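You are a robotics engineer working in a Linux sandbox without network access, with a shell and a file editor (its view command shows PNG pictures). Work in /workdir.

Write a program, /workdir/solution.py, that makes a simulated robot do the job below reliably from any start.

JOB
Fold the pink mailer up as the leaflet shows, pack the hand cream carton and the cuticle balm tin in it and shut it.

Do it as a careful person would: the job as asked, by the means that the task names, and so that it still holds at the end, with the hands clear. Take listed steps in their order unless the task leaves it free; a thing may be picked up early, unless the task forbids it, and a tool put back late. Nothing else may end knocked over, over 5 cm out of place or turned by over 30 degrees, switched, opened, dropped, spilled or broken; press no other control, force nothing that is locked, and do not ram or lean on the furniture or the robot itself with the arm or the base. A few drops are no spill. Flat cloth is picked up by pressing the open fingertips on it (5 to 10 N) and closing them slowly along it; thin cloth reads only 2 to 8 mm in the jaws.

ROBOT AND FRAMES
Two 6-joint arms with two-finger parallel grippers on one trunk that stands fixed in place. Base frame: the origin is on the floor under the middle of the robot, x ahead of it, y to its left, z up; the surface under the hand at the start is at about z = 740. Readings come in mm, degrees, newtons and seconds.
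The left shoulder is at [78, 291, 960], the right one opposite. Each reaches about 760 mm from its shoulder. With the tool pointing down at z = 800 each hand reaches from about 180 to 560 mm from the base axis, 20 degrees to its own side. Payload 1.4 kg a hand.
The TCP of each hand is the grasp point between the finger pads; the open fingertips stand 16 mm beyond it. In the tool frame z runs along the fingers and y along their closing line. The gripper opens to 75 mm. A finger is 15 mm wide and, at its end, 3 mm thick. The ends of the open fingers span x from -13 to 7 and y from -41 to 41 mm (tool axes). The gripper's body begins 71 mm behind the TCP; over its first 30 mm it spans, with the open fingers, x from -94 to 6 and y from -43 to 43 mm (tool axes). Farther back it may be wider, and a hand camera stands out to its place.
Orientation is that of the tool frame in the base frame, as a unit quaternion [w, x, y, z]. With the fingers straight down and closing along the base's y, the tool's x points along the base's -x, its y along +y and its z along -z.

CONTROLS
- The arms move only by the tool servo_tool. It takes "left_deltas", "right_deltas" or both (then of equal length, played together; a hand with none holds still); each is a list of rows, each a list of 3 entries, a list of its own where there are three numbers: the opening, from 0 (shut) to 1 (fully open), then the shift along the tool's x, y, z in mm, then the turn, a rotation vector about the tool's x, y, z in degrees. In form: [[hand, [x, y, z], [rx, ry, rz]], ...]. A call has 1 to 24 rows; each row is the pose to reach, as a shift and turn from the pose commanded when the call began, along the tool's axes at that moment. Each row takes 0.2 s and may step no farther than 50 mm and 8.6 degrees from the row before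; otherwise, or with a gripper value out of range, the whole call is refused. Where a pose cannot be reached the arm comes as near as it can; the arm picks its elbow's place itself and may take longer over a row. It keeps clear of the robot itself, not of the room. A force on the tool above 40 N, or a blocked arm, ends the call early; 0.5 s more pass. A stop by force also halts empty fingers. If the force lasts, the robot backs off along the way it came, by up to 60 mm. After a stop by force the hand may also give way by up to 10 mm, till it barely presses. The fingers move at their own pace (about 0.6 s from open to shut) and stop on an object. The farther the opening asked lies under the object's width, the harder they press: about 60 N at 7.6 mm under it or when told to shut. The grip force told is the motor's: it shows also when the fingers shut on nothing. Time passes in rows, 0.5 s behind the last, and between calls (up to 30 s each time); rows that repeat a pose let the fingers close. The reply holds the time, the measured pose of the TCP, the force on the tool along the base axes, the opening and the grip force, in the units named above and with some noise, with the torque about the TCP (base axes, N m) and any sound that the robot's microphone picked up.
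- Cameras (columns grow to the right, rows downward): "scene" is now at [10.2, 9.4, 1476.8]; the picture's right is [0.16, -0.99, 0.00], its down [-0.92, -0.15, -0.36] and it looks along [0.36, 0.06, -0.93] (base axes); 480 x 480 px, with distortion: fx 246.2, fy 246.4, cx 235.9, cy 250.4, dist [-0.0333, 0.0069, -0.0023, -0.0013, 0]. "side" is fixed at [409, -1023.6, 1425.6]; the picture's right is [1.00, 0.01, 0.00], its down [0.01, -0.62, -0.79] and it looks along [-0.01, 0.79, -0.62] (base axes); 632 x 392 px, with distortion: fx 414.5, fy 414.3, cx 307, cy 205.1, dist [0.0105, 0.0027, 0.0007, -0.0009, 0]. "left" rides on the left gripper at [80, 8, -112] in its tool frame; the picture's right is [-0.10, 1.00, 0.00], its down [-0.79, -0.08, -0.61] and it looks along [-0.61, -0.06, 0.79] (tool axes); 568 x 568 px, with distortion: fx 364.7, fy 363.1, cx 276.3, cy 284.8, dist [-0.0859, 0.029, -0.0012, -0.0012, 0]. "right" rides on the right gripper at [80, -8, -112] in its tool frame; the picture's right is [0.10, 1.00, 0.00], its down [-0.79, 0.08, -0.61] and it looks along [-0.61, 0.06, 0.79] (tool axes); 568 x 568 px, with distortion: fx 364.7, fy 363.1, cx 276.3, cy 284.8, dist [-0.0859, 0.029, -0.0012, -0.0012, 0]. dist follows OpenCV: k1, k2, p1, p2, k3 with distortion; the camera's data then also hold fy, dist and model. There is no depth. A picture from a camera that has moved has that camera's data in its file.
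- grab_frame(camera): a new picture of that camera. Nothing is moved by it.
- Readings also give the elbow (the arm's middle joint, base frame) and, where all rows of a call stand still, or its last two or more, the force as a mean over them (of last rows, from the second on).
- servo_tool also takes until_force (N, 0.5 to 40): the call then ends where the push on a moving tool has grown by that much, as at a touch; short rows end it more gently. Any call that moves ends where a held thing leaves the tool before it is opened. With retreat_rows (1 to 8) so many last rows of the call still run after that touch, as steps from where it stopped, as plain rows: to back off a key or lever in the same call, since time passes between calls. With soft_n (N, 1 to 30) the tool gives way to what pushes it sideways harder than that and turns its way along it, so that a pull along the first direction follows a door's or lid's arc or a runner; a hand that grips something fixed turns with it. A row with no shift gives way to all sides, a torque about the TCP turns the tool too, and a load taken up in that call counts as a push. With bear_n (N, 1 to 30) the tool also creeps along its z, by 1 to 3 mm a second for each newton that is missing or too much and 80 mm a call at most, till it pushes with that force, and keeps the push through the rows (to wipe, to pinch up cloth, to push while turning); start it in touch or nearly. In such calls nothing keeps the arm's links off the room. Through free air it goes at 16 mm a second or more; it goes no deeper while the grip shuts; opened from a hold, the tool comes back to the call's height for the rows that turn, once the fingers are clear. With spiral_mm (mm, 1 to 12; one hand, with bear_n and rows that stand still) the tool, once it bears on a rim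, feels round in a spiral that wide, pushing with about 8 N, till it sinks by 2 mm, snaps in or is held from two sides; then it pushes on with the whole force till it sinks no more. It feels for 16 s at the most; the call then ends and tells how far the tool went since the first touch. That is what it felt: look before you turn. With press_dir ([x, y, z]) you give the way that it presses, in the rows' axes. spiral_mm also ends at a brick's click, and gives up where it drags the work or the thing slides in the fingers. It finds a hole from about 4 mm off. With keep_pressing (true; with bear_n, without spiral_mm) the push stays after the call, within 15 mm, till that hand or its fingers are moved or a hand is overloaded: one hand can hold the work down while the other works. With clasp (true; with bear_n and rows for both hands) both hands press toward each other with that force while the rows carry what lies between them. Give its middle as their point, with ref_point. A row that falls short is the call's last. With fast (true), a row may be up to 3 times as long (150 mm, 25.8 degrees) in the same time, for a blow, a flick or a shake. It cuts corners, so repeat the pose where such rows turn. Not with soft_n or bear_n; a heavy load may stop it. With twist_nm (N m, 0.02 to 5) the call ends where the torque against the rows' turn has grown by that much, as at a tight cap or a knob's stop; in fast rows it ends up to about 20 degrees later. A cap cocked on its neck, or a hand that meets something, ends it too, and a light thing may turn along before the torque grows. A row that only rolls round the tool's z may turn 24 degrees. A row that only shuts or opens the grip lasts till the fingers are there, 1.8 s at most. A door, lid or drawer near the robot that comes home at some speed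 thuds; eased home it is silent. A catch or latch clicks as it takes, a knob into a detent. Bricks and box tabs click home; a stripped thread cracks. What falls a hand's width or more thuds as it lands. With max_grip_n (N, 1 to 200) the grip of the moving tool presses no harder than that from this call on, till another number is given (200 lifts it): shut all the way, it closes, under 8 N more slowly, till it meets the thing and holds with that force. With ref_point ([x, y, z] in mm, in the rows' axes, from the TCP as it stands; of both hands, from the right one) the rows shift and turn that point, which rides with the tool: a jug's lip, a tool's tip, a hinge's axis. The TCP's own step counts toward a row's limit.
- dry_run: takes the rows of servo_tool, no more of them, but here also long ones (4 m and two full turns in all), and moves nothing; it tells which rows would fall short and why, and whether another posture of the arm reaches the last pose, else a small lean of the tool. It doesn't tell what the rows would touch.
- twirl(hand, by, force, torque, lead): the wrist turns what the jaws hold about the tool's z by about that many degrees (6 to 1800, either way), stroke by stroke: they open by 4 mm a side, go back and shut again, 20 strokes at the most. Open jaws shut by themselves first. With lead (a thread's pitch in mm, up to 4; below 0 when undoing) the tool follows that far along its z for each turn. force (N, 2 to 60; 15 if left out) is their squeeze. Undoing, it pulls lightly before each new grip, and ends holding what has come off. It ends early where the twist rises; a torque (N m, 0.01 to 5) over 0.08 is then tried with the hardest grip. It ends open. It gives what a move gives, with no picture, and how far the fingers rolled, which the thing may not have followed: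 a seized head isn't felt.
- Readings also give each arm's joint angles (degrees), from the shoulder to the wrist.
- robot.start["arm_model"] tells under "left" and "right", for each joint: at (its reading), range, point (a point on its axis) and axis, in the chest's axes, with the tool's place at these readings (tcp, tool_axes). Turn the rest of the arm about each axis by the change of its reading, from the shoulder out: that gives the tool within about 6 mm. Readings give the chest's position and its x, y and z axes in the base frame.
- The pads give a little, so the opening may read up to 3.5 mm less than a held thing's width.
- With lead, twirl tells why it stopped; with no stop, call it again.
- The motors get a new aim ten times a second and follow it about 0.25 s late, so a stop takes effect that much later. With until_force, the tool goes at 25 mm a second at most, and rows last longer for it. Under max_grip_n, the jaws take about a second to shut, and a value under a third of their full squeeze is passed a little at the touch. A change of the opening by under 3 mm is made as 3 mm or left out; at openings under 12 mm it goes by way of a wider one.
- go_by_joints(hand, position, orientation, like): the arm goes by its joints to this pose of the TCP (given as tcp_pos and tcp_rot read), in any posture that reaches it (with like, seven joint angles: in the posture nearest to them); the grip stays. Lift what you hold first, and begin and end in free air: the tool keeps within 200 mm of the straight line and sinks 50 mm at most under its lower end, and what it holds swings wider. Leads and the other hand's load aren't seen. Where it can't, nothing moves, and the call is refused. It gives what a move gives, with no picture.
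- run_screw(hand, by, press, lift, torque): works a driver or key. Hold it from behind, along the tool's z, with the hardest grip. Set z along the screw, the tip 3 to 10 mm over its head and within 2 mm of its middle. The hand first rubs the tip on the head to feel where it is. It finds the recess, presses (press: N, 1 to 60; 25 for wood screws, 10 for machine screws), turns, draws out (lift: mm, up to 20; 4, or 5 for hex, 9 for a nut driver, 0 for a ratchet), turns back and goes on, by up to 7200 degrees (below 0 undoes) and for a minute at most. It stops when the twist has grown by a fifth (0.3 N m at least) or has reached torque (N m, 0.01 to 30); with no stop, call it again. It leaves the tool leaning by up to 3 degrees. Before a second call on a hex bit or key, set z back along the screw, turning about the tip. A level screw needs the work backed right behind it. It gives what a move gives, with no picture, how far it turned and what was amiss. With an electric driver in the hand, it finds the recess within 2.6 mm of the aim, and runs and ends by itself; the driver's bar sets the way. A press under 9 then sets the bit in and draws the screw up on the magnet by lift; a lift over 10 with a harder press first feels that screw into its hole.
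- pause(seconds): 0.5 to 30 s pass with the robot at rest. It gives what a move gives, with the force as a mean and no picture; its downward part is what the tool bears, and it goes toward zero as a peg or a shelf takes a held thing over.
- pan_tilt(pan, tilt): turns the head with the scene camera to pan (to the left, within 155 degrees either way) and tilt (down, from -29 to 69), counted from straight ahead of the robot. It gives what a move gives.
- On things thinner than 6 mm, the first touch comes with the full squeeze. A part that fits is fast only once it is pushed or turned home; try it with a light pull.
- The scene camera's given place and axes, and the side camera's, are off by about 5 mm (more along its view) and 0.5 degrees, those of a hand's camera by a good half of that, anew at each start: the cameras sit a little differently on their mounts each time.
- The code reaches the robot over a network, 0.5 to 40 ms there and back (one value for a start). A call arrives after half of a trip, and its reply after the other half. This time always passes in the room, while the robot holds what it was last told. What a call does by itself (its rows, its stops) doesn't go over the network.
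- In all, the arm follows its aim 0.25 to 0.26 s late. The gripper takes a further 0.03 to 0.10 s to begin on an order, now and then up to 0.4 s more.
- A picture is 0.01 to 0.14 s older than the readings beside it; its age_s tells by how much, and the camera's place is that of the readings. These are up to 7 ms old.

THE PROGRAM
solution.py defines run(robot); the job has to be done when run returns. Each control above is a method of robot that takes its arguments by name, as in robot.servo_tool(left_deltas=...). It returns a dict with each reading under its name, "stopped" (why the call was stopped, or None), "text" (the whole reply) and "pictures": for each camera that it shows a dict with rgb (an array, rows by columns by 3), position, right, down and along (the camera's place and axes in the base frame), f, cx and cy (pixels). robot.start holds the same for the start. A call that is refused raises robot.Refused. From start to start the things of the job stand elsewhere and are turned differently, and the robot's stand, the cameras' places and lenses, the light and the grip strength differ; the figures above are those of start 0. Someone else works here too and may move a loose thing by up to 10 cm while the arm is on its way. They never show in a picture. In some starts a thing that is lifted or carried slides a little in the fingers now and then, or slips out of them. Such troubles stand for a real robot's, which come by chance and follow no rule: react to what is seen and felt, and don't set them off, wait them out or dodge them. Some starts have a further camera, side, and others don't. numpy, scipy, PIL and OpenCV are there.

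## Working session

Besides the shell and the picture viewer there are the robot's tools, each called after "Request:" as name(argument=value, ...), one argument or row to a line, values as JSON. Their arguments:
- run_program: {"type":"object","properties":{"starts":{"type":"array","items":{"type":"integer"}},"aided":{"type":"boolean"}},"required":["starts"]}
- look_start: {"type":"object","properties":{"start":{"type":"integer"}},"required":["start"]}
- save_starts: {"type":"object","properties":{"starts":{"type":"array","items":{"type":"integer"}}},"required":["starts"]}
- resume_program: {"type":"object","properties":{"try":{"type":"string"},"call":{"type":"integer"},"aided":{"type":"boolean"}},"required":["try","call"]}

Start 0 reads:
t: 0.0
left_tcp_pos: [295.0, 155.8, 979.9]
left_tcp_rot: [-0.002, 0.0, 1.0, -0.002]
left_wrist_force: [0.8, -0.1, -0.5]
left_wrist_torque: [0.02, 0.01, 0.0]
left_gripper_width: 75.0
left_grip_force: 0.0
left_joint angles: [27.2, 9.2, 0.0, 94.7, 76.2, 89.7, 27.1]
left_elbow: [114.9, 272.0, 1221.1]
right_tcp_pos: [322.2, -83.3, 952.7]
right_tcp_rot: [0.0, -0.002, 1.0, 0.006]
right_wrist_force: [0.1, 0.0, 0.2]
right_wrist_torque: [0.04, 0.02, 0.04]
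right_gripper_width: 75.0
right_grip_force: 0.0
right_joint angles: [35.1, 22.7, 0.0, 83.5, 73.5, 89.5, 34.8]
right_elbow: [159.9, -230.1, 1204.1]
chest position: [-0.0, -0.1, 960.1]
chest axes: [[1.0, 0.0, 0.0], [0.0, 1.0, 0.0], [0.0, 0.0, 1.0]]
head pan, tilt: [9.4, 68.9]
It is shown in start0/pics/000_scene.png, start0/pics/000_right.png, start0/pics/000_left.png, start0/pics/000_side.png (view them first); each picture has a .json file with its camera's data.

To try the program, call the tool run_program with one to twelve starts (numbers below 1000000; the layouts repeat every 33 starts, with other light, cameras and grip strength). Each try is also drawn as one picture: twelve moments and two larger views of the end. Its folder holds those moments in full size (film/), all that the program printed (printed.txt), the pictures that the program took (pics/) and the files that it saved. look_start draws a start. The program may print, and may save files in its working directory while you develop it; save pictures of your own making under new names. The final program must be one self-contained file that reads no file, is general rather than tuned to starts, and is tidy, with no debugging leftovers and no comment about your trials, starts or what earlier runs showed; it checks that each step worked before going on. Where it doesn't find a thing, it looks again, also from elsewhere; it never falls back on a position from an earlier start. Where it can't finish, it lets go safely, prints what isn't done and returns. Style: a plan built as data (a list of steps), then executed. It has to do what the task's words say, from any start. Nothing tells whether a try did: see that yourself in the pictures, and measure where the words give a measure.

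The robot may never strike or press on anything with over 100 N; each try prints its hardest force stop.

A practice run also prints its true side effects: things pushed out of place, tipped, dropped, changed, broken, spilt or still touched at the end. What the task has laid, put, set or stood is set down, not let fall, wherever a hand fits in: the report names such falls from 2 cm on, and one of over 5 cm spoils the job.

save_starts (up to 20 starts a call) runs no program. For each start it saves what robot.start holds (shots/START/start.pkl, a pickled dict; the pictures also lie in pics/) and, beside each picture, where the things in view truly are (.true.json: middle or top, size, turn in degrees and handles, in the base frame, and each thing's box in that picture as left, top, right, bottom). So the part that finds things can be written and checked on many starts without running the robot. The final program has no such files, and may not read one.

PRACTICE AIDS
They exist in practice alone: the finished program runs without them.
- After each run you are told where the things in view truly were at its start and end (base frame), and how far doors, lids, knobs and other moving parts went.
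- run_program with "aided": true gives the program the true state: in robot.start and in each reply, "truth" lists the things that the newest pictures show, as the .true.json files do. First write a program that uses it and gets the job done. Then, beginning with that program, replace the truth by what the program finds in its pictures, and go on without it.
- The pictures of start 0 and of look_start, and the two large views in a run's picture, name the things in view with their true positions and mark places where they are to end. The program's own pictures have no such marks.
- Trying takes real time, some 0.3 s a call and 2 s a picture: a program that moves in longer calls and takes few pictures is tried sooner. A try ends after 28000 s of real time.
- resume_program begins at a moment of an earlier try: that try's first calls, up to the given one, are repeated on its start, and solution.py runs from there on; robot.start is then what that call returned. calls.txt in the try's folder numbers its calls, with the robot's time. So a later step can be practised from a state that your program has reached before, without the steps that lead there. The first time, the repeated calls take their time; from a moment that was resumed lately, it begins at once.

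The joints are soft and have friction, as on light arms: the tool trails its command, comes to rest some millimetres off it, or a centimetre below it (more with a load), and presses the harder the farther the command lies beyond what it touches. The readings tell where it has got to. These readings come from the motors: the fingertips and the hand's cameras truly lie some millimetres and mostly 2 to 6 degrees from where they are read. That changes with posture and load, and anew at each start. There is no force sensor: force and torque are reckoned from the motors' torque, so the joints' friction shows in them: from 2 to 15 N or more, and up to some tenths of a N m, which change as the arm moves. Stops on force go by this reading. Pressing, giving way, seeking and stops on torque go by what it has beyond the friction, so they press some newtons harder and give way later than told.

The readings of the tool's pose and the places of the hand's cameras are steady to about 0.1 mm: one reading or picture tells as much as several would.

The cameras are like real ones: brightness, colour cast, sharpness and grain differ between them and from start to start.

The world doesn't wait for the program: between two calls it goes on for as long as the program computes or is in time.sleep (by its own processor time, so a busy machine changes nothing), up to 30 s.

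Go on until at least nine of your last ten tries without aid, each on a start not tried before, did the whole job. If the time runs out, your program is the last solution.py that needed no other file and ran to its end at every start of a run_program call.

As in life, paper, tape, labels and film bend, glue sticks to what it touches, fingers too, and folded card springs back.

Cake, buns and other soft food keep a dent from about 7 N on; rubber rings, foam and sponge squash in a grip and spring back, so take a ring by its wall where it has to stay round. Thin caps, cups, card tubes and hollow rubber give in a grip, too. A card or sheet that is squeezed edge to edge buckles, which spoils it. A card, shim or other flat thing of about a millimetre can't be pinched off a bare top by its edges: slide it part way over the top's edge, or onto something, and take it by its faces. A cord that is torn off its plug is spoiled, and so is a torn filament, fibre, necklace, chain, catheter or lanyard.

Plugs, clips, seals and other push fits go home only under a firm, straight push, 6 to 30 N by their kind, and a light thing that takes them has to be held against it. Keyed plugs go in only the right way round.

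```bash
cd /workdir; ls -laR . | head -60; cat start0/pics/*.json; nproc; python3 -V
```

```text
.:
total 16
drwxr-xr-x  4 agent agent 4096 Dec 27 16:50 .
drwxr-xr-x 22 root  root  4096 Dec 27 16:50 ..
drwxr-xr-x  2 agent agent 4096 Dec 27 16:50 pics
drwxr-xr-x  3 agent agent 4096 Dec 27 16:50 start0

./pics:
total 8
drwxr-xr-x 2 agent agent 4096 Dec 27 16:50 .
drwxr-xr-x 4 agent agent 4096 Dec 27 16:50 ..

./start0:
total 12
drwxr-xr-x 3 agent agent 4096 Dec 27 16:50 .
drwxr-xr-x 4 agent agent 4096 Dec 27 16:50 ..
drwxr-xr-x 2 agent agent 4096 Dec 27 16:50 pics

./start0/pics:
total 1612
drwxr-xr-x 2 agent agent   4096 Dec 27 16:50 .
drwxr-xr-x 3 agent agent   4096 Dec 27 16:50 ..
-rw-r--r-- 1 agent agent    276 Jan  1  1970 000_left.json
-rw-r--r-- 1 agent agent 426787 Jan  1  1970 000_left.png
-rw-r--r-- 1 agent agent    274 Jan  1  1970 000_right.json
-rw-r--r-- 1 agent agent 496439 Jan  1  1970 000_right.png
-rw-r--r-- 1 agent agent    273 Jan  1  1970 000_scene.json
-rw-r--r-- 1 agent agent 299480 Jan  1  1970 000_scene.png
-rw-r--r-- 1 agent agent    274 Jan  1  1970 000_side.json
-rw-r--r-- 1 agent agent 389820 Jan  1  1970 000_side.png
{"position": [214.5, 165.1, 1091.2], "right": [0.0995, 0.995, -0.0065], "down": [0.7889, -0.0748, 0.6099], "along": [0.6065, -0.0658, -0.7924], "f": 364.7, "cx": 276.3, "cy": 284.8, "fy": 363.1, "dist": [-0.0859, 0.029, -0.0012, -0.0012, 0], "model": "radial", "age_s": 0.101}{"position": [241.1, -92.6, 1063.5], "right": [-0.1001, 0.995, 0.0096], "down": [0.7868, 0.0732, 0.6129], "along": [0.6091, 0.0689, -0.7901], "f": 364.7, "cx": 276.3, "cy": 284.8, "fy": 363.1, "dist": [-0.0859, 0.029, -0.0012, -0.0012, 0], "model": "radial", "age_s": 0.123}{"position": [10.2, 9.4, 1476.8], "right": [0.1642, -0.9864, 0.0], "down": [-0.9202, -0.1532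, -0.3603], "along": [0.3554, 0.0592, -0.9328], "f": 246.2, "cx": 235.9, "cy": 250.4, "fy": 246.4, "dist": [-0.0333, 0.0069, -0.0023, -0.0013, 0], "model": "radial", "age_s": 0.115}{"position": [409.0, -1023.6, 1425.6], "right": [0.9999, 0.0137, 0.0], "down": [0.0084, -0.6163, -0.7875], "along": [-0.0108, 0.7874, -0.6164], "f": 414.5, "cx": 307.0, "cy": 205.1, "fy": 414.3, "dist": [0.0105, 0.0027, 0.0007, -0.0009, 0], "model": "radial", "age_s": 0.12}2
Python 3.13.15
```

View /workdir/start0/pics/000_scene.png

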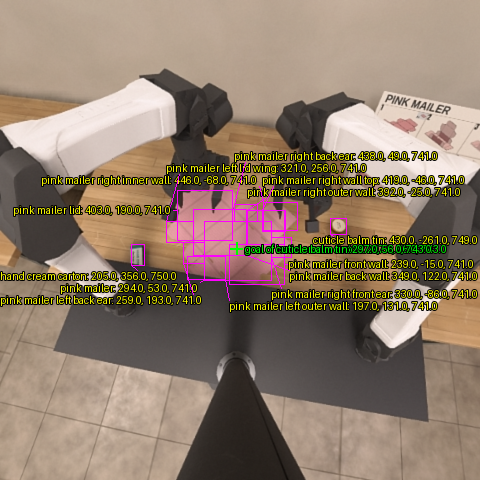

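View /workdir/start0/pics/000_right.png

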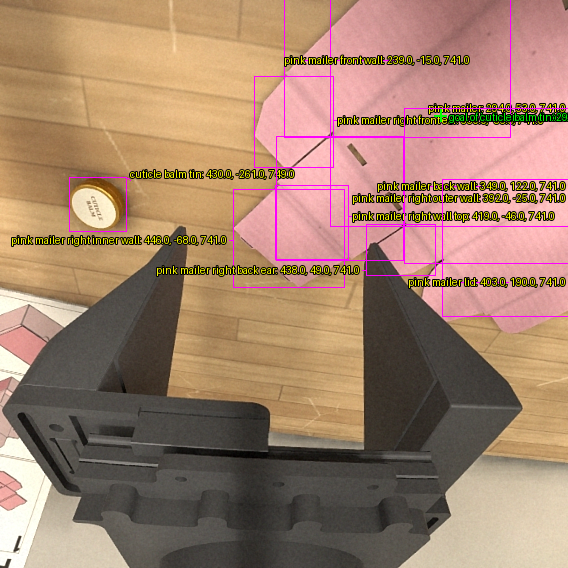

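View /workdir/start0/pics/000_left.png

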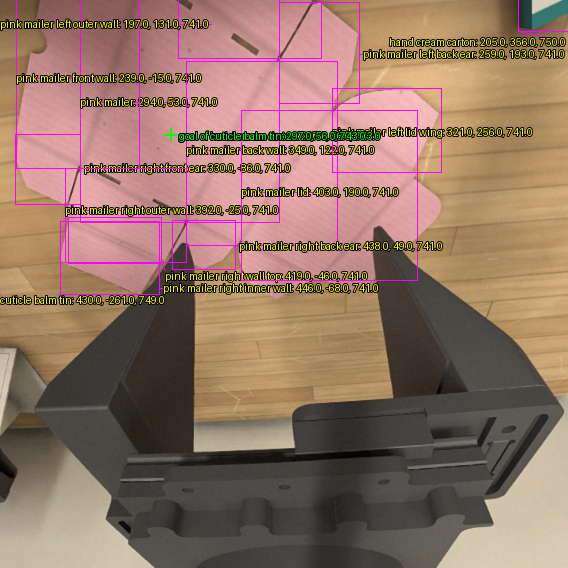

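View /workdir/start0/pics/000_side.png

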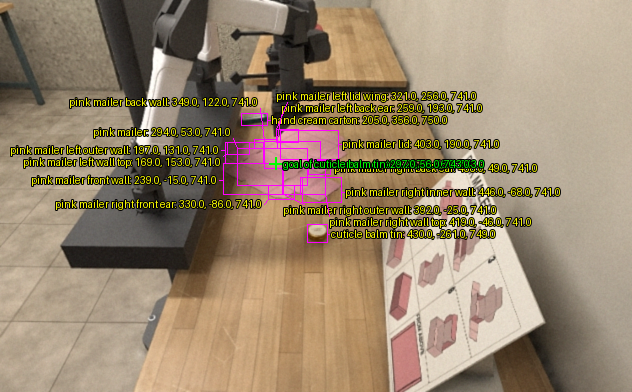

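Request:
save_starts(
  starts=[0,1,2,3,4,5,6,7,8,9,10,11,12,13,14,15,16,17,18,19],
)

```text
shots/0: start.pkl, pics/000_scene.true.json, pics/000_right.true.json, pics/000_left.true.json, pics/000_side.true.json
shots/1: start.pkl, pics/000_scene.true.json, pics/000_right.true.json, pics/000_left.true.json, pics/000_side.true.json
shots/2: start.pkl, pics/000_scene.true.json, pics/000_right.true.json, pics/000_left.true.json, pics/000_side.true.json
shots/3: start.pkl, pics/000_scene.true.json, pics/000_right.true.json, pics/000_left.true.json, pics/000_side.true.json
shots/4: start.pkl, pics/000_scene.true.json, pics/000_right.true.json, pics/000_left.true.json, pics/000_side.true.json
shots/5: start.pkl, pics/000_scene.true.json, pics/000_right.true.json, pics/000_left.true.json, pics/000_side.true.json
shots/6: start.pkl, pics/000_scene.true.json, pics/000_right.true.json, pics/000_left.true.json, pics/000_side.true.json
shots/7: start.pkl, pics/000_scene.true.json, pics/000_right.true.json, pics/000_left.true.json, pics/000_side.true.json
shots/8: start.pkl, pics/000_scene.true.json, pics/000_right.true.json, pics/000_left.true.json, pics/000_side.true.json
shots/9: start.pkl, pics/000_scene.true.json, pics/000_right.true.json, pics/000_left.true.json, pics/000_side.true.json
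shots/10: start.pkl, pics/000_scene.true.json, pics/000_right.true.json, pics/000_left.true.json, pics/000_side.true.json
shots/11: start.pkl, pics/000_scene.true.json, pics/000_right.true.json, pics/000_left.true.json, pics/000_side.true.json
shots/12: start.pkl, pics/000_scene.true.json, pics/000_right.true.json, pics/000_left.true.json, pics/000_side.true.json
shots/13: start.pkl, pics/000_scene.true.json, pics/000_right.true.json, pics/000_left.true.json, pics/000_side.true.json
shots/14: start.pkl, pics/000_scene.true.json, pics/000_right.true.json, pics/000_left.true.json, pics/000_side.true.json
shots/15: start.pkl, pics/000_scene.true.json, pics/000_right.true.json, pics/000_left.true.json, pics/000_side.true.json
shots/16: start.pkl, pics/000_scene.true.json, pics/000_right.true.json, pics/000_left.true.json, pics/000_side.true.json
shots/17: start.pkl, pics/000_scene.true.json, pics/000_right.true.json, pics/000_left.true.json, pics/000_side.true.json
shots/18: start.pkl, pics/000_scene.true.json, pics/000_right.true.json, pics/000_left.true.json, pics/000_side.true.json
shots/19: start.pkl, pics/000_scene.true.json, pics/000_right.true.json, pics/000_left.true.json, pics/000_side.true.json
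```

```bash
cd /workdir; ls shots/0 shots/0/pics; cat shots/0/pics/000_scene.true.json; echo; python3 -c "
import pickle
d=pickle.load(open('shots/0/start.pkl','rb'))
for k,v in d.items():
    if k!='pictures': print(k,repr(v))
for k,v in d['pictures'].items(): print(k,{a:(b if a!='rgb' else b.shape) for a,b in v.items()})
"; pip list 2>/dev/null
```

```text
shots/0:
pics
start.pkl

shots/0/pics:
000_left.json
000_left.png
000_left.true.json
000_right.json
000_right.png
000_right.true.json
000_scene.json
000_scene.png
000_scene.true.json
000_side.json
000_side.png
000_side.true.json
{"time_s": 0.0, "things": [{"name": "pink mailer", "centre": [294.0, 53.0, 741.0], "size": [186.0, 113.0, 3.0], "yaw": -39.0, "tilt": 0, "foot_top_z": [740.0, 743.0], "box": [204, 221, 271, 280]}, {"name": "hand cream carton", "centre": [205.0, 356.0, 750.0], "size": [90.0, 36.0, 20.0], "yaw": -161.0, "tilt": 0, "foot_top_z": [740.0, 760.0], "box": [131, 244, 144, 265]}, {"name": "pink mailer inside", "top": [297.0, 56.0, 743.0], "size": [142.0, 86.0], "yaw": -39.0}, {"name": "cuticle balm tin", "centre": [430.0, -261.0, 749.0], "size": [49.0, 49.0, 18.0], "yaw": 11.0, "tilt": 0, "foot_top_z": [740.0, 758.0], "box": [330, 218, 346, 234]}, {"name": "pink mailer right front ear", "centre": [330.0, -86.0, 741.0], "handles": [[347.0, -95.0, 741.0]], "moves": "turns", "axis": [-0.62, -0.78, 0.0], "pivot": [309.0, -72.0, 741.0], "now": -0.0, "shut_open": [90.0, 0.0], "box": [271, 237, 291, 257]}, {"name": "pink mailer right outer wall", "centre": [392.0, -25.0, 741.0], "moves": "turns", "axis": [-0.62, -0.78, 0.0], "pivot": [367.0, -5.0, 741.0], "now": -0.0, "shut_open": [90.0, 0.0], "box": [247, 210, 284, 244]}, {"name": "pink mailer right wall top", "centre": [419.0, -46.0, 741.0], "moves": "turns",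 "axis": [-0.62, -0.78, 0.0], "pivot": [416.0, -44.0, 741.0], "now": 0.0, "shut_open": [90.0, 0.0], "box": [262, 210, 285, 231]}, {"name": "pink mailer front wall", "centre": [239.0, -15.0, 741.0], "moves": "turns", "axis": [-0.78, 0.62, 0.0], "pivot": [259.0, 9.0, 741.0], "now": 0.0, "shut_open": [90.0, 0.0], "box": [229, 244, 284, 284]}, {"name": "pink mailer right inner wall", "centre": [446.0, -68.0, 741.0], "handles": [[464.0, -82.0, 741.0]], "moves": "turns", "axis": [-0.62, -0.78, 0.0], "pivot": [422.0, -49.0, 741.0], "now": 0.0, "shut_open": [90.0, 0.0], "box": [263, 202, 297, 230]}, {"name": "pink mailer left back ear", "centre": [259.0, 193.0, 741.0], "handles": [[241.0, 202.0, 741.0]], "moves": "turns", "axis": [0.62, 0.78, 0.0], "pivot": [279.0, 179.0, 741.0], "now": 0.0, "shut_open": [90.0, 0.0], "box": [183, 242, 204, 263]}, {"name": "pink mailer back wall", "centre": [349.0, 122.0, 741.0], "moves": "turns", "axis": [0.78, -0.62, 0.0], "pivot": [330.0, 97.0, 741.0], "now": -0.0, "shut_open": [90.0, 0.0], "box": [193, 209, 246, 255]}, {"name": "pink mailer left outer wall", "centre": [197.0, 131.0, 741.0], "moves": "turns", "axis": [0.62, 0.78, 0.0], "pivot": [221.0, 112.0, 741.0], "now": -0.0, "shut_open": [90.0, 0.0], "box": [187, 256, 225, 279]}, {"name": "pink mailer left lid wing", "centre": [321.0, 256.0, 741.0], "handles": [[311.0, 279.0, 741.0]], "moves": "turns", "axis": [0.62, 0.78, 0.0], "pivot": [338.0, 240.0, 741.0], "now": 0.0, "shut_open": [90.0, 0.0], "box": [166, 221, 193, 242]}, {"name": "pink mailer lid", "centre": [403.0, 190.0, 741.0], "moves": "turns", "axis": [0.78, -0.62, 0.0], "pivot": [369.0, 147.0, 741.0], "now": -0.0, "shut_open": [90.0, 0.0], "box": [177, 190, 232, 240]}, {"name": "pink mailer left wall top", "centre": [169.0, 153.0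, 741.0], "moves": "turns", "axis": [0.62, 0.78, 0.0], "pivot": [172.0, 151.0, 741.0], "now": -0.0, "shut_open": [90.0, 0.0]}, {"name": "pink mailer right back ear", "centre": [438.0, 49.0, 741.0], "handles": [[451.0, 34.0, 741.0]], "moves": "turns", "axis": [-0.62, -0.78, 0.0], "pivot": [420.0, 67.0, 741.0], "now": 0.0, "shut_open": [90.0, 0.0], "box": [234, 204, 257, 221]}]}
stopped None
text 't: 0.0\nleft_tcp_pos: [295.0, 155.8, 979.9]\nleft_tcp_rot: [-0.002, 0.0, 1.0, -0.002]\nleft_wrist_force: [0.8, -0.1, -0.5]\nleft_wrist_torque: [0.02, 0.01, 0.0]\nleft_gripper_width: 75.0\nleft_grip_force: 0.0\nleft_joint angles: [27.2, 9.2, 0.0, 94.7, 76.2, 89.7, 27.1]\nleft_elbow: [114.9, 272.0, 1221.1]\nright_tcp_pos: [322.2, -83.3, 952.7]\nright_tcp_rot: [0.0, -0.002, 1.0, 0.006]\nright_wrist_force: [0.1, 0.0, 0.2]\nright_wrist_torque: [0.04, 0.02, 0.04]\nright_gripper_width: 75.0\nright_grip_force: 0.0\nright_joint angles: [35.1, 22.7, 0.0, 83.5, 73.5, 89.5, 34.8]\nright_elbow: [159.9, -230.1, 1204.1]\nchest position: [-0.0, -0.1, 960.1]\nchest axes: [[1.0, 0.0, 0.0], [0.0, 1.0, 0.0], [0.0, 0.0, 1.0]]\nhead pan, tilt: [9.4, 68.9]'
t 0.0
left_tcp_pos [295.0, 155.8, 979.9]
left_tcp_rot [-0.002, 0.0, 1.0, -0.002]
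left_wrist_force [0.8, -0.1, -0.5]
left_wrist_torque [0.02, 0.01, 0.0]
left_gripper_width 75.0
left_grip_force 0.0
left_joint angles [27.2, 9.2, 0.0, 94.7, 76.2, 89.7, 27.1]
left_elbow [114.9, 272.0, 1221.1]
right_tcp_pos [322.2, -83.3, 952.7]
right_tcp_rot [0.0, -0.002, 1.0, 0.006]
right_wrist_force [0.1, 0.0, 0.2]
right_wrist_torque [0.04, 0.02, 0.04]
right_gripper_width 75.0
right_grip_force 0.0
right_joint angles [35.1, 22.7, 0.0, 83.5, 73.5, 89.5, 34.8]
right_elbow [159.9, -230.1, 1204.1]
chest position [-0.0, -0.1, 960.1]
chest axes [[1.0, 0.0, 0.0], [0.0, 1.0, 0.0], [0.0, 0.0, 1.0]]
head pan, tilt [9.4, 68.9]
arm_model {'left': {'at': [27.18, 9.19, 0.0, 94.72, 76.17, 89.7, 27.15], 'range': [[-148.0, 173.0], [-88.0, 118.0], [0.0, 0.0], [2.0, 175.0], [-88.0, 88.0], [2.0, 178.0], [-118.0, 118.0]], 'point': [[60.0, 300.0, -40.9], [77.8, 290.8, 0.0], [77.8, 290.8, 0.0], [115.3, 271.6, 260.6], [339.7, 156.4, 260.0], [374.8, 138.4, 185.9], [339.5, 156.3, 150.7]], 'axis': [[0.0, 0.0, -1.0], [0.4567, 0.8896, 0.0], [0.0, 0.0, 0.0], [0.4567, 0.8896, 0.0], [0.4567, 0.8896, 0.0], [0.8896, -0.4567, -0.0013], [0.0035, 0.004, 1.0]], 'slides': [False, False, False, False, False, False, False], 'tcp': [295.0, 155.8, 19.8], 'tool_axes': [[-1.0, 0.0005, 0.0035], [0.0005, 1.0, -0.004], [-0.0035, -0.004, -1.0]]}, 'right': {'at': [35.06, 22.65, 0.0, 83.5, 73.47, 89.47, 34.83], 'range': [[-148.0, 173.0], [-88.0, 118.0], [0.0, 0.0], [2.0, 175.0], [-88.0, 88.0], [2.0, 178.0], [-118.0, 118.0]], 'point': [[60.0, -300.0, -40.9], [76.4, -288.5, 0.0], [76.4, -288.5, 0.0], [159.6, -230.1, 243.6], [365.9, -85.3, 233.1], [398.6, -62.4, 159.4], [366.3, -84.7, 123.8]], 'axis': [[0.0, 0.0, 1.0], [-0.5744, 0.8186, 0.0], [0.0, 0.0, 0.0], [-0.5744, 0.8186, 0.0], [-0.5744, 0.8186, 0.0], [-0.8185, -0.5744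, -0.0066], [0.0, 0.0114, -0.9999]], 'slides': [False, False, False, False, False, False, False], 'tcp': [322.3, -83.3, -7.2], 'tool_axes': [[-1.0, -0.0041, -0.0001], [-0.0041, 0.9999, 0.0114], [0.0, 0.0114, -0.9999]]}}
scene {'position': array([  10.2,    9.4, 1476.8]), 'right': array([ 0.1642, -0.9864,  0.    ]), 'down': array([-0.9202, -0.1532, -0.3603]), 'along': array([ 0.3554,  0.0592, -0.9328]), 'f': 246.2, 'cx': 235.9, 'cy': 250.4, 'fy': 246.4, 'dist': array([-0.0333,  0.0069, -0.0023, -0.0013,  0.    ]), 'model': 'radial', 'age_s': 0.115, 'rgb': (480, 480, 3)}
right {'position': array([ 241.1,  -92.6, 1063.5]), 'right': array([-0.1001,  0.995 ,  0.0096]), 'down': array([0.7868, 0.0732, 0.6129]), 'along': array([ 0.6091,  0.0689, -0.7901]), 'f': 364.7, 'cx': 276.3, 'cy': 284.8, 'fy': 363.1, 'dist': array([-0.0859,  0.029 , -0.0012, -0.0012,  0.    ]), 'model': 'radial', 'age_s': 0.123, 'rgb': (568, 568, 3)}
left {'position': array([ 214.5,  165.1, 1091.2]), 'right': array([ 0.0995,  0.995 , -0.0065]), 'down': array([ 0.7889, -0.0748,  0.6099]), 'along': array([ 0.6065, -0.0658, -0.7924]), 'f': 364.7, 'cx': 276.3, 'cy': 284.8, 'fy': 363.1, 'dist': array([-0.0859,  0.029 , -0.0012, -0.0012,  0.    ]), 'model': 'radial', 'age_s': 0.101, 'rgb': (568, 568, 3)}
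side {'position': array([  409. , -1023.6,  1425.6]), 'right': array([0.9999, 0.0137, 0.    ]), 'down': array([ 0.0084, -0.6163, -0.7875]), 'along': array([-0.0108,  0.7874, -0.6164]), 'f': 414.5, 'cx': 307.0, 'cy': 205.1, 'fy': 414.3, 'dist': array([ 0.0105,  0.0027,  0.0007, -0.0009,  0.    ]), 'model': 'radial', 'age_s': 0.12, 'rgb': (392, 632, 3)}
```

Request:
save_starts(
  starts=[20,21,22,23,24,25,26,27,28,29,30,31,32],
)

```text
shots/20: start.pkl, pics/000_scene.true.json, pics/000_right.true.json, pics/000_left.true.json, pics/000_side.true.json
shots/21: start.pkl, pics/000_scene.true.json, pics/000_right.true.json, pics/000_left.true.json, pics/000_side.true.json
shots/22: start.pkl, pics/000_scene.true.json, pics/000_right.true.json, pics/000_left.true.json, pics/000_side.true.json
shots/23: start.pkl, pics/000_scene.true.json, pics/000_right.true.json, pics/000_left.true.json, pics/000_side.true.json
shots/24: start.pkl, pics/000_scene.true.json, pics/000_right.true.json, pics/000_left.true.json, pics/000_side.true.json
shots/25: start.pkl, pics/000_scene.true.json, pics/000_right.true.json, pics/000_left.true.json, pics/000_side.true.json
shots/26: start.pkl, pics/000_scene.true.json, pics/000_right.true.json, pics/000_left.true.json, pics/000_side.true.json
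shots/27: start.pkl, pics/000_scene.true.json, pics/000_right.true.json, pics/000_left.true.json, pics/000_side.true.json
shots/28: start.pkl, pics/000_scene.true.json, pics/000_right.true.json, pics/000_left.true.json, pics/000_side.true.json
shots/29: start.pkl, pics/000_scene.true.json, pics/000_right.true.json, pics/000_left.true.json, pics/000_side.true.json
shots/30: start.pkl, pics/000_scene.true.json, pics/000_right.true.json, pics/000_left.true.json, pics/000_side.true.json
shots/31: start.pkl, pics/000_scene.true.json, pics/000_right.true.json, pics/000_left.true.json, pics/000_side.true.json
shots/32: start.pkl, pics/000_scene.true.json, pics/000_right.true.json, pics/000_left.true.json, pics/000_side.true.json
```

```bash
cd /workdir; cat > ov.py <<'E'
import json,glob,pickle,numpy as np
from PIL import Image
ims=[]
for s in range(33):
    d=pickle.load(open(f'shots/{s}/start.pkl','rb'))
    T={}
    for f in glob.glob(f'shots/{s}/pics/*.true.json'):
        for t in json.load(open(f))['things']: T[t['name']]=t
    m=T['pink mailer']
    fw=T.get('pink mailer front wall'); 
    print(s,list(d['pictures']),m['centre'],m['size'],m['yaw'],fw and fw['axis'],[ (n[:6],t['centre'],t['size'],t['yaw']) for n,t in T.items() if 'pink' not in n], d['chest position'], d['head pan, tilt'])
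    ims.append(d['pictures']['scene']['rgb'])
print([i.shape for i in ims])
for k in range(3):
    W=Image.new('RGB',(480*4,480*3))
    for i,im in enumerate(ims[k*12:k*12+12]):
        W.paste(Image.fromarray(im),((i%4)*480,(i//4)*480))
    W.save(f'ov{k}.png')
T={}
for s in range(33):
  for f in glob.glob(f'shots/{s}/pics/*.true.json'):
    for t in json.load(open(f))['things']: T[t['name']]=t
print(list(T))
E
python3 ov.py; pip list 2>/dev/null; python3 -c "import mujoco"; python3 -c "import matplotlib"; which gcc g++
```

```text
0 ['scene', 'right', 'left', 'side'] [294.0, 53.0, 741.0] [186.0, 113.0, 3.0] -39.0 [-0.78, 0.62, 0.0] [('hand c', [205.0, 356.0, 750.0], [90.0, 36.0, 20.0], -161.0), ('cuticl', [430.0, -261.0, 749.0], [49.0, 49.0, 18.0], 11.0)] [-0.0, -0.1, 960.1] [9.4, 68.9]
1 ['scene', 'right', 'left', 'side'] [389.0, 54.0, 741.0] [186.0, 113.0, 3.0] -93.0 [0.05, 1.0, 0.0] [('hand c', [630.0, 233.0, 750.0], [90.0, 36.0, 20.0], 1.0), ('cuticl', [442.0, -331.0, 749.0], [49.0, 49.0, 18.0], 108.0)] [-0.0, -0.1, 960.0] [-3.4, 66.6]
2 ['scene', 'right', 'left', 'side'] [328.0, 94.0, 741.0] [186.0, 113.0, 3.0] -107.0 [0.29, 0.96, 0.0] [('hand c', [351.0, 494.0, 750.0], [90.0, 36.0, 20.0], 76.0), ('cuticl', [417.0, -168.0, 749.0], [49.0, 49.0, 18.0], -22.0)] [0.2, 0.1, 959.9] [21.4, 63.9]
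3 ['scene', 'right', 'left', 'side'] [443.0, 228.0, 741.0] [186.0, 113.0, 3.0] -180.0 [1.0, 0.0, 0.0] [('hand c', [482.0, 438.0, 750.0], [90.0, 36.0, 20.0], -85.0), ('cuticl', [474.0, -143.0, 749.0], [49.0, 49.0, 18.0], 23.0)] [0.1, 0.0, 959.9] [11.1, 52.0]
4 ['scene', 'right', 'left', 'side'] [282.0, 25.0, 741.0] [186.0, 113.0, 3.0] -118.0 [0.48, 0.88, 0.0] [('hand c', [222.0, 319.0, 750.0], [90.0, 36.0, 20.0], 94.0), ('cuticl', [411.0, -252.0, 749.0], [49.0, 49.0, 18.0], 1.0)] [0.1, 0.1, 960.2] [14.2, 68.8]
5 ['scene', 'right', 'left', 'side'] [439.0, -165.0, 741.0] [186.0, 113.0, 3.0] -1.0 [-1.0, 0.02, 0.0] [('hand c', [407.0, 254.0, 750.0], [90.0, 36.0, 20.0], -150.0), ('cuticl', [431.0, -373.0, 749.0], [49.0, 49.0, 18.0], 137.0)] [0.0, -0.0, 959.9] [-5.3, 57.4]
6 ['scene', 'right', 'left', 'side'] [371.0, -17.0, 741.0] [186.0, 113.0, 3.0] -124.0 [0.56, 0.83, 0.0] [('hand c', [377.0, 272.0, 750.0], [90.0, 36.0, 20.0], -167.0), ('cuticl', [476.0, -301.0, 749.0], [49.0, 49.0, 18.0], 98.0)] [0.1, -0.0, 959.8] [-2.3, 63.7]
7 ['scene', 'right', 'left', 'side'] [459.0, -76.0, 741.0] [186.0, 113.0, 3.0] 25.0 None [('hand c', [701.0, 196.0, 750.0], [90.0, 36.0, 20.0], 177.0), ('cuticl', [585.0, -236.0, 749.0], [49.0, 49.0, 18.0], -21.0)] [-0.1, -0.0, 960.1] [-0.9, 51.6]
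8 ['scene', 'right', 'left', 'side'] [415.0, 50.0, 741.0] [186.0, 113.0, 3.0] 159.0 None [('hand c', [396.0, 359.0, 750.0], [90.0, 36.0, 20.0], -53.0), ('cuticl', [518.0, -306.0, 749.0], [49.0, 49.0, 18.0], -38.0)] [-0.0, 0.0, 960.0] [2.7, 57.7]
9 ['scene', 'right', 'left', 'side'] [329.0, -16.0, 741.0] [186.0, 113.0, 3.0] -54.0 [-0.58, 0.81, 0.0] [('hand c', [246.0, 288.0, 750.0], [90.0, 36.0, 20.0], 57.0), ('cuticl', [258.0, -303.0, 749.0], [49.0, 49.0, 18.0], -106.0)] [-0.1, 0.1, 960.0] [4.3, 67.3]
10 ['scene', 'right', 'left', 'side'] [362.0, -14.0, 741.0] [186.0, 113.0, 3.0] 19.0 None [('hand c', [249.0, 351.0, 750.0], [90.0, 36.0, 20.0], -109.0), ('cuticl', [505.0, -157.0, 749.0], [49.0, 49.0, 18.0], 90.0)] [0.0, 0.0, 959.9] [13.5, 67.8]
11 ['scene', 'right', 'left', 'side'] [422.0, -22.0, 741.0] [186.0, 113.0, 3.0] -54.0 [-0.58, 0.81, 0.0] [('hand c', [599.0, 313.0, 750.0], [90.0, 36.0, 20.0], -53.0), ('cuticl', [276.0, -348.0, 749.0], [49.0, 49.0, 18.0], 99.0)] [0.1, 0.1, 959.9] [-1.3, 67.0]
12 ['scene', 'right', 'left', 'side'] [530.0, 100.0, 741.0] [186.0, 113.0, 3.0] 125.0 None [('hand c', [457.0, 370.0, 750.0], [90.0, 36.0, 20.0], -80.0), ('cuticl', [433.0, -268.0, 749.0], [49.0, 49.0, 18.0], -59.0)] [-0.1, 0.1, 960.0] [4.2, 57.2]
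13 ['scene', 'right', 'left', 'side'] [467.0, -183.0, 741.0] [186.0, 113.0, 3.0] -35.0 [-0.82, 0.57, 0.0] [('hand c', [367.0, 36.0, 750.0], [90.0, 36.0, 20.0], 55.0), ('cuticl', [499.0, -423.0, 749.0], [49.0, 49.0, 18.0], 26.0)] [0.1, -0.2, 959.8] [-19.5, 64.1]
14 ['scene', 'right', 'left', 'side'] [354.0, -42.0, 741.0] [186.0, 113.0, 3.0] 161.0 [0.95, -0.32, 0.0] [('hand c', [287.0, 286.0, 750.0], [90.0, 36.0, 20.0], -32.0), ('cuticl', [523.0, -282.0, 749.0], [49.0, 49.0, 18.0], -133.0)] [0.0, 0.1, 960.0] [8.2, 65.7]
15 ['scene', 'right', 'left', 'side'] [300.0, 59.0, 741.0] [186.0, 113.0, 3.0] -54.0 [-0.59, 0.81, 0.0] [('hand c', [305.0, 309.0, 750.0], [90.0, 36.0, 20.0], 70.0), ('cuticl', [337.0, -224.0, 749.0], [49.0, 49.0, 18.0], -44.0)] [0.3, 0.0, 960.0] [8.6, 66.8]
16 ['scene', 'right', 'left', 'side'] [440.0, 135.0, 741.0] [186.0, 113.0, 3.0] 160.0 [0.94, -0.34, 0.0] [('hand c', [459.0, 330.0, 750.0], [90.0, 36.0, 20.0], -135.0), ('cuticl', [527.0, -355.0, 749.0], [49.0, 49.0, 18.0], -3.0)] [-0.0, 0.0, 960.0] [-3.4, 68.8]
17 ['scene', 'right', 'left', 'side'] [462.0, -70.0, 741.0] [186.0, 113.0, 3.0] 116.0 None [('hand c', [389.0, 368.0, 750.0], [90.0, 36.0, 20.0], 140.0), ('cuticl', [323.0, -374.0, 749.0], [49.0, 49.0, 18.0], 11.0)] [0.1, -0.0, 959.9] [-0.8, 52.4]
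18 ['scene', 'right', 'left', 'side'] [431.0, 67.0, 741.0] [186.0, 113.0, 3.0] -81.0 [-0.16, 0.99, 0.0] [('hand c', [528.0, 359.0, 750.0], [90.0, 36.0, 20.0], -150.0), ('cuticl', [314.0, -233.0, 749.0], [49.0, 49.0, 18.0], -30.0)] [0.1, 0.1, 960.0] [9.0, 58.7]
19 ['scene', 'right', 'left', 'side'] [480.0, -29.0, 741.0] [186.0, 113.0, 3.0] 94.0 None [('hand c', [275.0, 187.0, 750.0], [90.0, 36.0, 20.0], -55.0), ('cuticl', [420.0, -490.0, 749.0], [49.0, 49.0, 18.0], 64.0)] [-0.1, -0.0, 960.0] [-15.6, 62.2]
20 ['scene', 'right', 'left', 'side'] [461.0, -29.0, 741.0] [186.0, 113.0, 3.0] -1.0 [-1.0, 0.01, 0.0] [('hand c', [511.0, 347.0, 750.0], [90.0, 36.0, 20.0], -16.0), ('cuticl', [450.0, -220.0, 749.0], [49.0, 49.0, 18.0], -179.0)] [0.0, -0.0, 960.0] [11.2, 56.6]
21 ['scene', 'right', 'left', 'side'] [382.0, -12.0, 741.0] [186.0, 113.0, 3.0] 147.0 [0.84, -0.54, 0.0] [('hand c', [284.0, 219.0, 750.0], [90.0, 36.0, 20.0], -78.0), ('cuticl', [446.0, -342.0, 749.0], [49.0, 49.0, 18.0], -37.0)] [-0.0, 0.2, 960.1] [3.5, 55.1]
22 ['scene', 'right', 'left', 'side'] [444.0, -22.0, 741.0] [186.0, 113.0, 3.0] -15.0 [-0.97, 0.25, 0.0] [('hand c', [497.0, 393.0, 750.0], [90.0, 36.0, 20.0], -177.0), ('cuticl', [461.0, -268.0, 749.0], [49.0, 49.0, 18.0], -176.0)] [-0.1, 0.0, 960.0] [5.8, 60.3]
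23 ['scene', 'right', 'left', 'side'] [457.0, 111.0, 741.0] [186.0, 113.0, 3.0] -88.0 None [('hand c', [569.0, 376.0, 750.0], [90.0, 36.0, 20.0], 78.0), ('cuticl', [531.0, -274.0, 749.0], [49.0, 49.0, 18.0], 144.0)] [0.1, 0.1, 960.2] [10.0, 50.7]
24 ['scene', 'right', 'left', 'side'] [428.0, 148.0, 741.0] [186.0, 113.0, 3.0] -83.0 None [('hand c', [557.0, 392.0, 750.0], [90.0, 36.0, 20.0], 179.0), ('cuticl', [505.0, -129.0, 749.0], [49.0, 49.0, 18.0], -18.0), ('leafle', [746.0, -239.0, 873.0], [420.0, 193.0, 265.0], -107.0)] [-0.0, 0.1, 960.0] [18.8, 65.9]
25 ['scene', 'right', 'left', 'side'] [443.0, 91.0, 741.0] [186.0, 113.0, 3.0] -116.0 [0.44, 0.9, 0.0] [('hand c', [478.0, 398.0, 750.0], [90.0, 36.0, 20.0], -25.0), ('cuticl', [442.0, -282.0, 749.0], [49.0, 49.0, 18.0], -103.0)] [-0.1, -0.0, 960.0] [4.5, 59.6]
26 ['scene', 'right', 'left', 'side'] [451.0, 128.0, 741.0] [186.0, 113.0, 3.0] -108.0 None [('hand c', [432.0, 459.0, 750.0], [90.0, 36.0, 20.0], 73.0), ('cuticl', [405.0, -201.0, 749.0], [49.0, 49.0, 18.0], -147.0)] [0.0, -0.1, 959.9] [19.4, 61.2]
27 ['scene', 'right', 'left', 'side'] [511.0, -17.0, 741.0] [186.0, 113.0, 3.0] 42.0 None [('hand c', [706.0, 242.0, 750.0], [90.0, 36.0, 20.0], -108.0), ('cuticl', [648.0, -320.0, 749.0], [49.0, 49.0, 18.0], -41.0)] [0.2, -0.1, 959.9] [2.3, 61.1]
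28 ['scene', 'right', 'left', 'side'] [454.0, 17.0, 741.0] [186.0, 113.0, 3.0] -60.0 [-0.5, 0.87, 0.0] [('hand c', [680.0, 358.0, 750.0], [90.0, 36.0, 20.0], -60.0), ('cuticl', [566.0, -309.0, 749.0], [49.0, 49.0, 18.0], -163.0)] [0.1, -0.1, 960.1] [3.8, 61.9]
29 ['scene', 'right', 'left', 'side'] [429.0, 98.0, 741.0] [186.0, 113.0, 3.0] -79.0 [-0.19, 0.98, 0.0] [('hand c', [581.0, 365.0, 750.0], [90.0, 36.0, 20.0], 95.0), ('cuticl', [341.0, -161.0, 749.0], [49.0, 49.0, 18.0], -153.0)] [0.2, -0.1, 960.2] [5.5, 60.4]
30 ['scene', 'right', 'left', 'side'] [485.0, -23.0, 741.0] [186.0, 113.0, 3.0] 136.0 None [('hand c', [438.0, 234.0, 750.0], [90.0, 36.0, 20.0], 102.0), ('cuticl', [370.0, -339.0, 749.0], [49.0, 49.0, 18.0], -117.0)] [-0.1, -0.1, 960.0] [-7.7, 52.1]
31 ['scene', 'right', 'left', 'side'] [402.0, -100.0, 741.0] [186.0, 113.0, 3.0] -87.0 None [('hand c', [422.0, 283.0, 750.0], [90.0, 36.0, 20.0], -98.0), ('cuticl', [566.0, -281.0, 749.0], [49.0, 49.0, 18.0], 94.0)] [-0.0, -0.0, 960.1] [2.4, 49.8]
32 ['scene', 'right', 'left', 'side'] [424.0, -33.0, 741.0] [186.0, 113.0, 3.0] -81.0 None [('hand c', [510.0, 248.0, 750.0], [90.0, 36.0, 20.0], -178.0), ('cuticl', [546.0, -325.0, 749.0], [49.0, 49.0, 18.0], -139.0)] [-0.1, 0.0, 960.1] [-7.2, 56.3]
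[(480, 480, 3), (480, 480, 3), (480, 480, 3), (480, 480, 3), (480, 480, 3), (480, 480, 3), (480, 480, 3), (480, 480, 3), (480, 480, 3), (480, 480, 3), (480, 480, 3), (480, 480, 3), (480, 480, 3), (480, 480, 3), (480, 480, 3), (480, 480, 3), (480, 480, 3), (480, 480, 3), (480, 480, 3), (480, 480, 3), (480, 480, 3), (480, 480, 3), (480, 480, 3), (480, 480, 3), (480, 480, 3), (480, 480, 3), (480, 480, 3), (480, 480, 3), (480, 480, 3), (480, 480, 3), (480, 480, 3), (480, 480, 3), (480, 480, 3)]
['pink mailer', 'hand cream carton', 'pink mailer inside', 'cuticle balm tin', 'pink mailer right front ear', 'pink mailer right outer wall', 'pink mailer right wall top', 'pink mailer front wall', 'pink mailer right inner wall', 'pink mailer left back ear', 'pink mailer back wall', 'pink mailer left outer wall', 'pink mailer left lid wing', 'pink mailer lid', 'pink mailer left wall top', 'pink mailer right back ear', 'pink mailer right lid wing', 'pink mailer left inner wall', 'pink mailer left front ear', 'pink mailer tuck flap', 'leaflet']Traceback (most recent call last):
  File "<string>", line 1, in <module>
    import matplotlib
ModuleNotFoundError: No module named 'matplotlib'
which: no gcc in (/usr/local/sbin:/usr/local/bin:/usr/sbin:/usr/bin:/sbin:/bin)
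which: no g++ in (/usr/local/sbin:/usr/local/bin:/usr/sbin:/usr/bin:/sbin:/bin)
```

View /workdir/ov0.png

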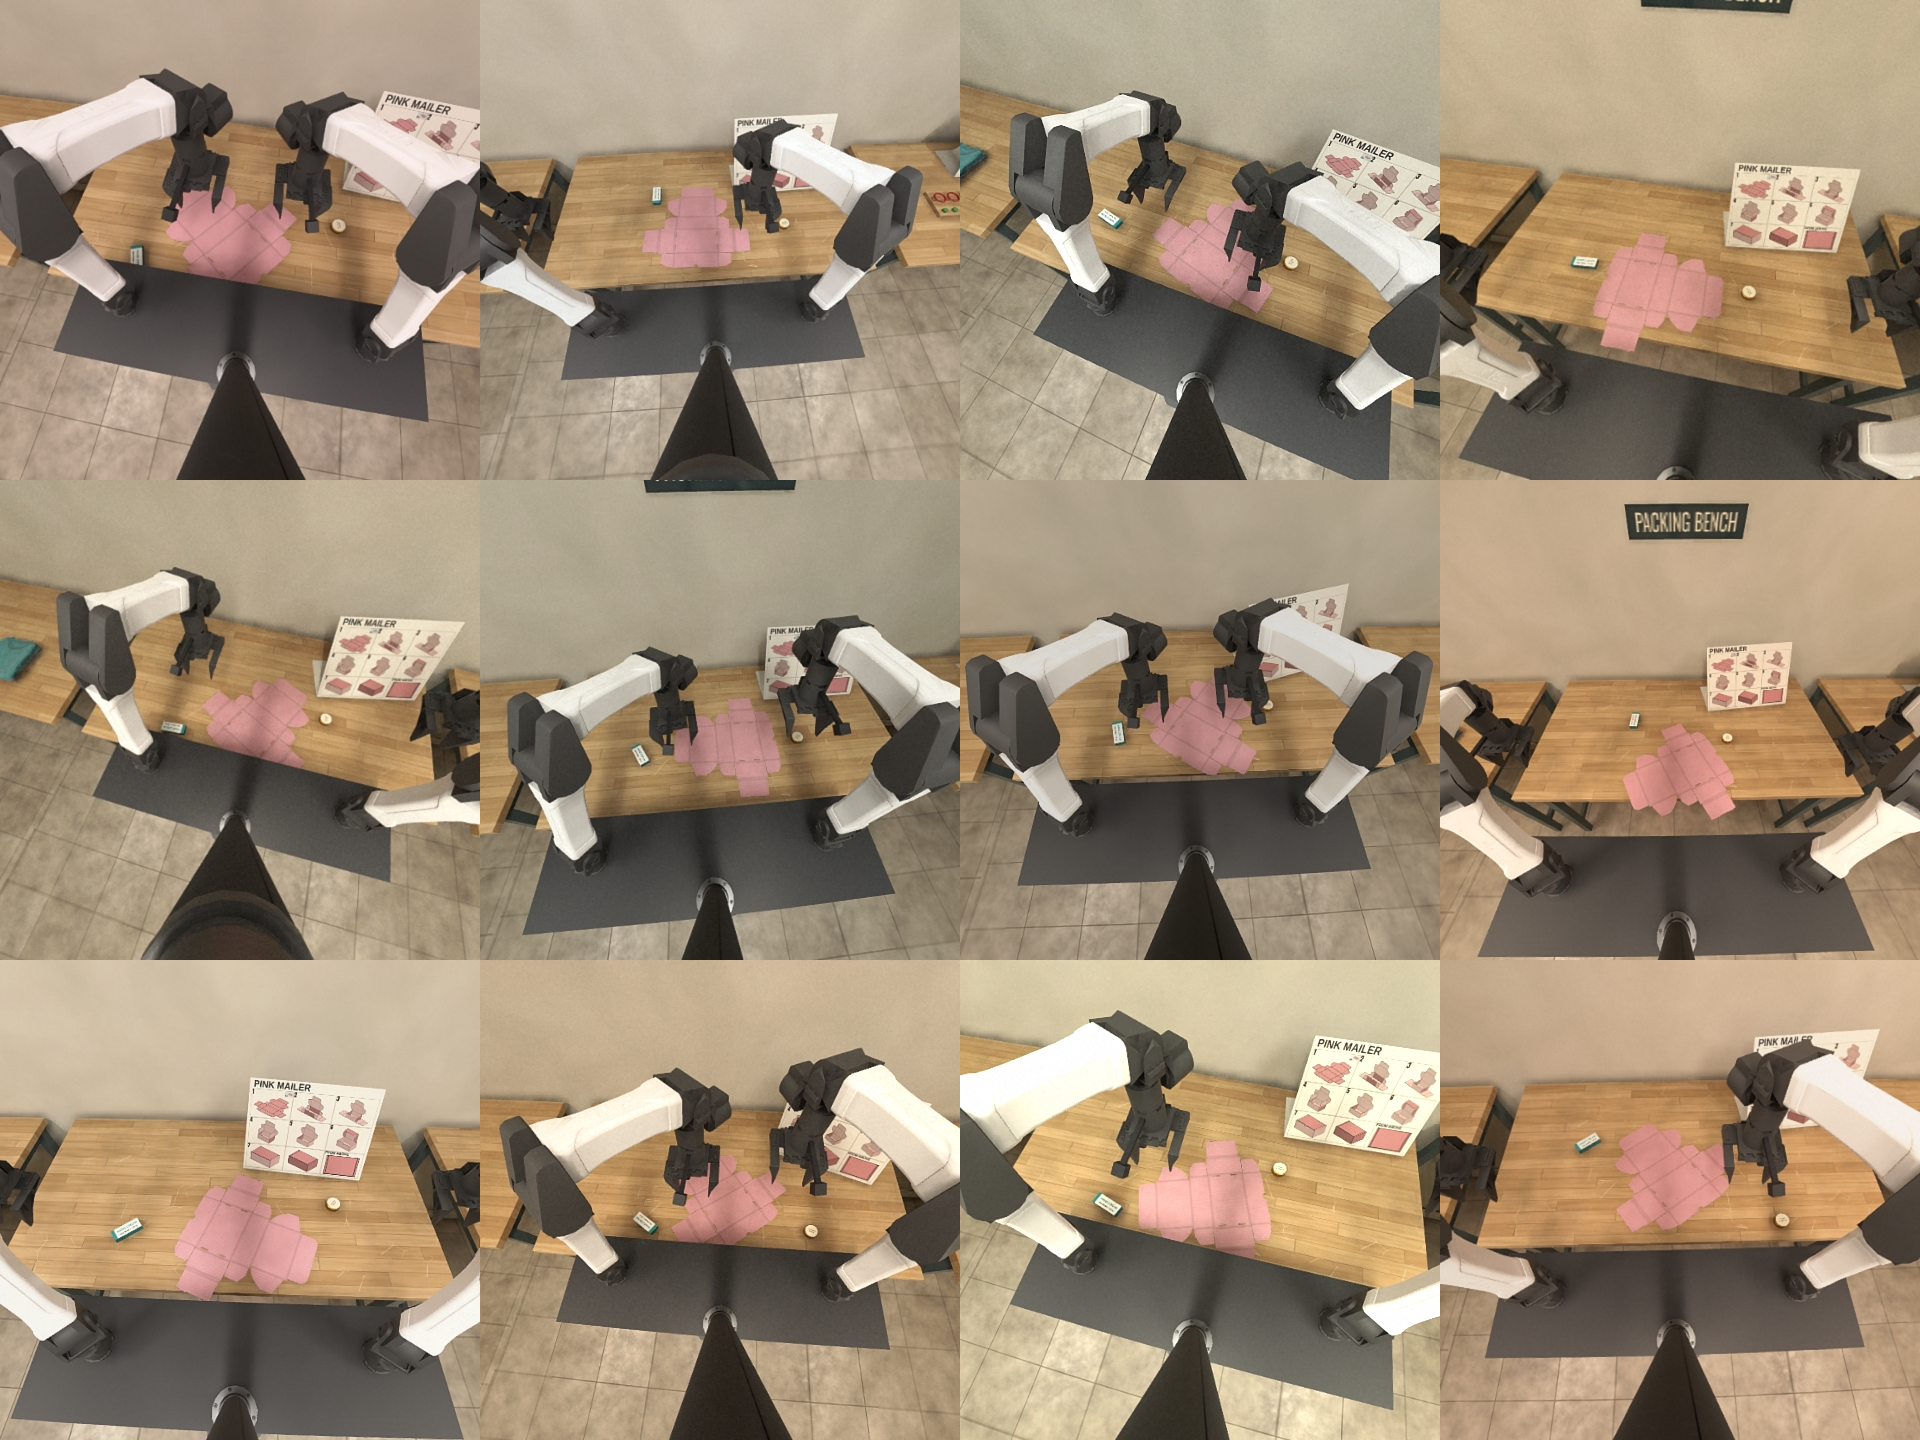

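```bash
cd /workdir; python3 -c "
import mujoco; print(mujoco.__version__)"; python3 - <<'E'
import importlib.metadata as m
print([(d.metadata['Name'],d.version) for d in m.distributions()])
E
free -g
```

```text
3.10.0
[('opencv-python-headless', '4.12.0.88'), ('PyOpenGL', '3.1.10'), ('scipy', '1.16.1'), ('pillow', '12.3.0'), ('fsspec', '2024.12.0'), ('numpy', '2.3.5'), ('absl-py', '2.2.2'), ('glfw', '2.10.0'), ('mujoco', '3.10.0'), ('etils', '1.12.0'), ('typing_extensions', '4.15.0'), ('importlib_resources', '6.4.4'), ('zipp', '3.21.0')]
               total        used        free      shared  buff/cache   available
Mem:               3           0           3           0           0           3
Swap:              0           0           0
```

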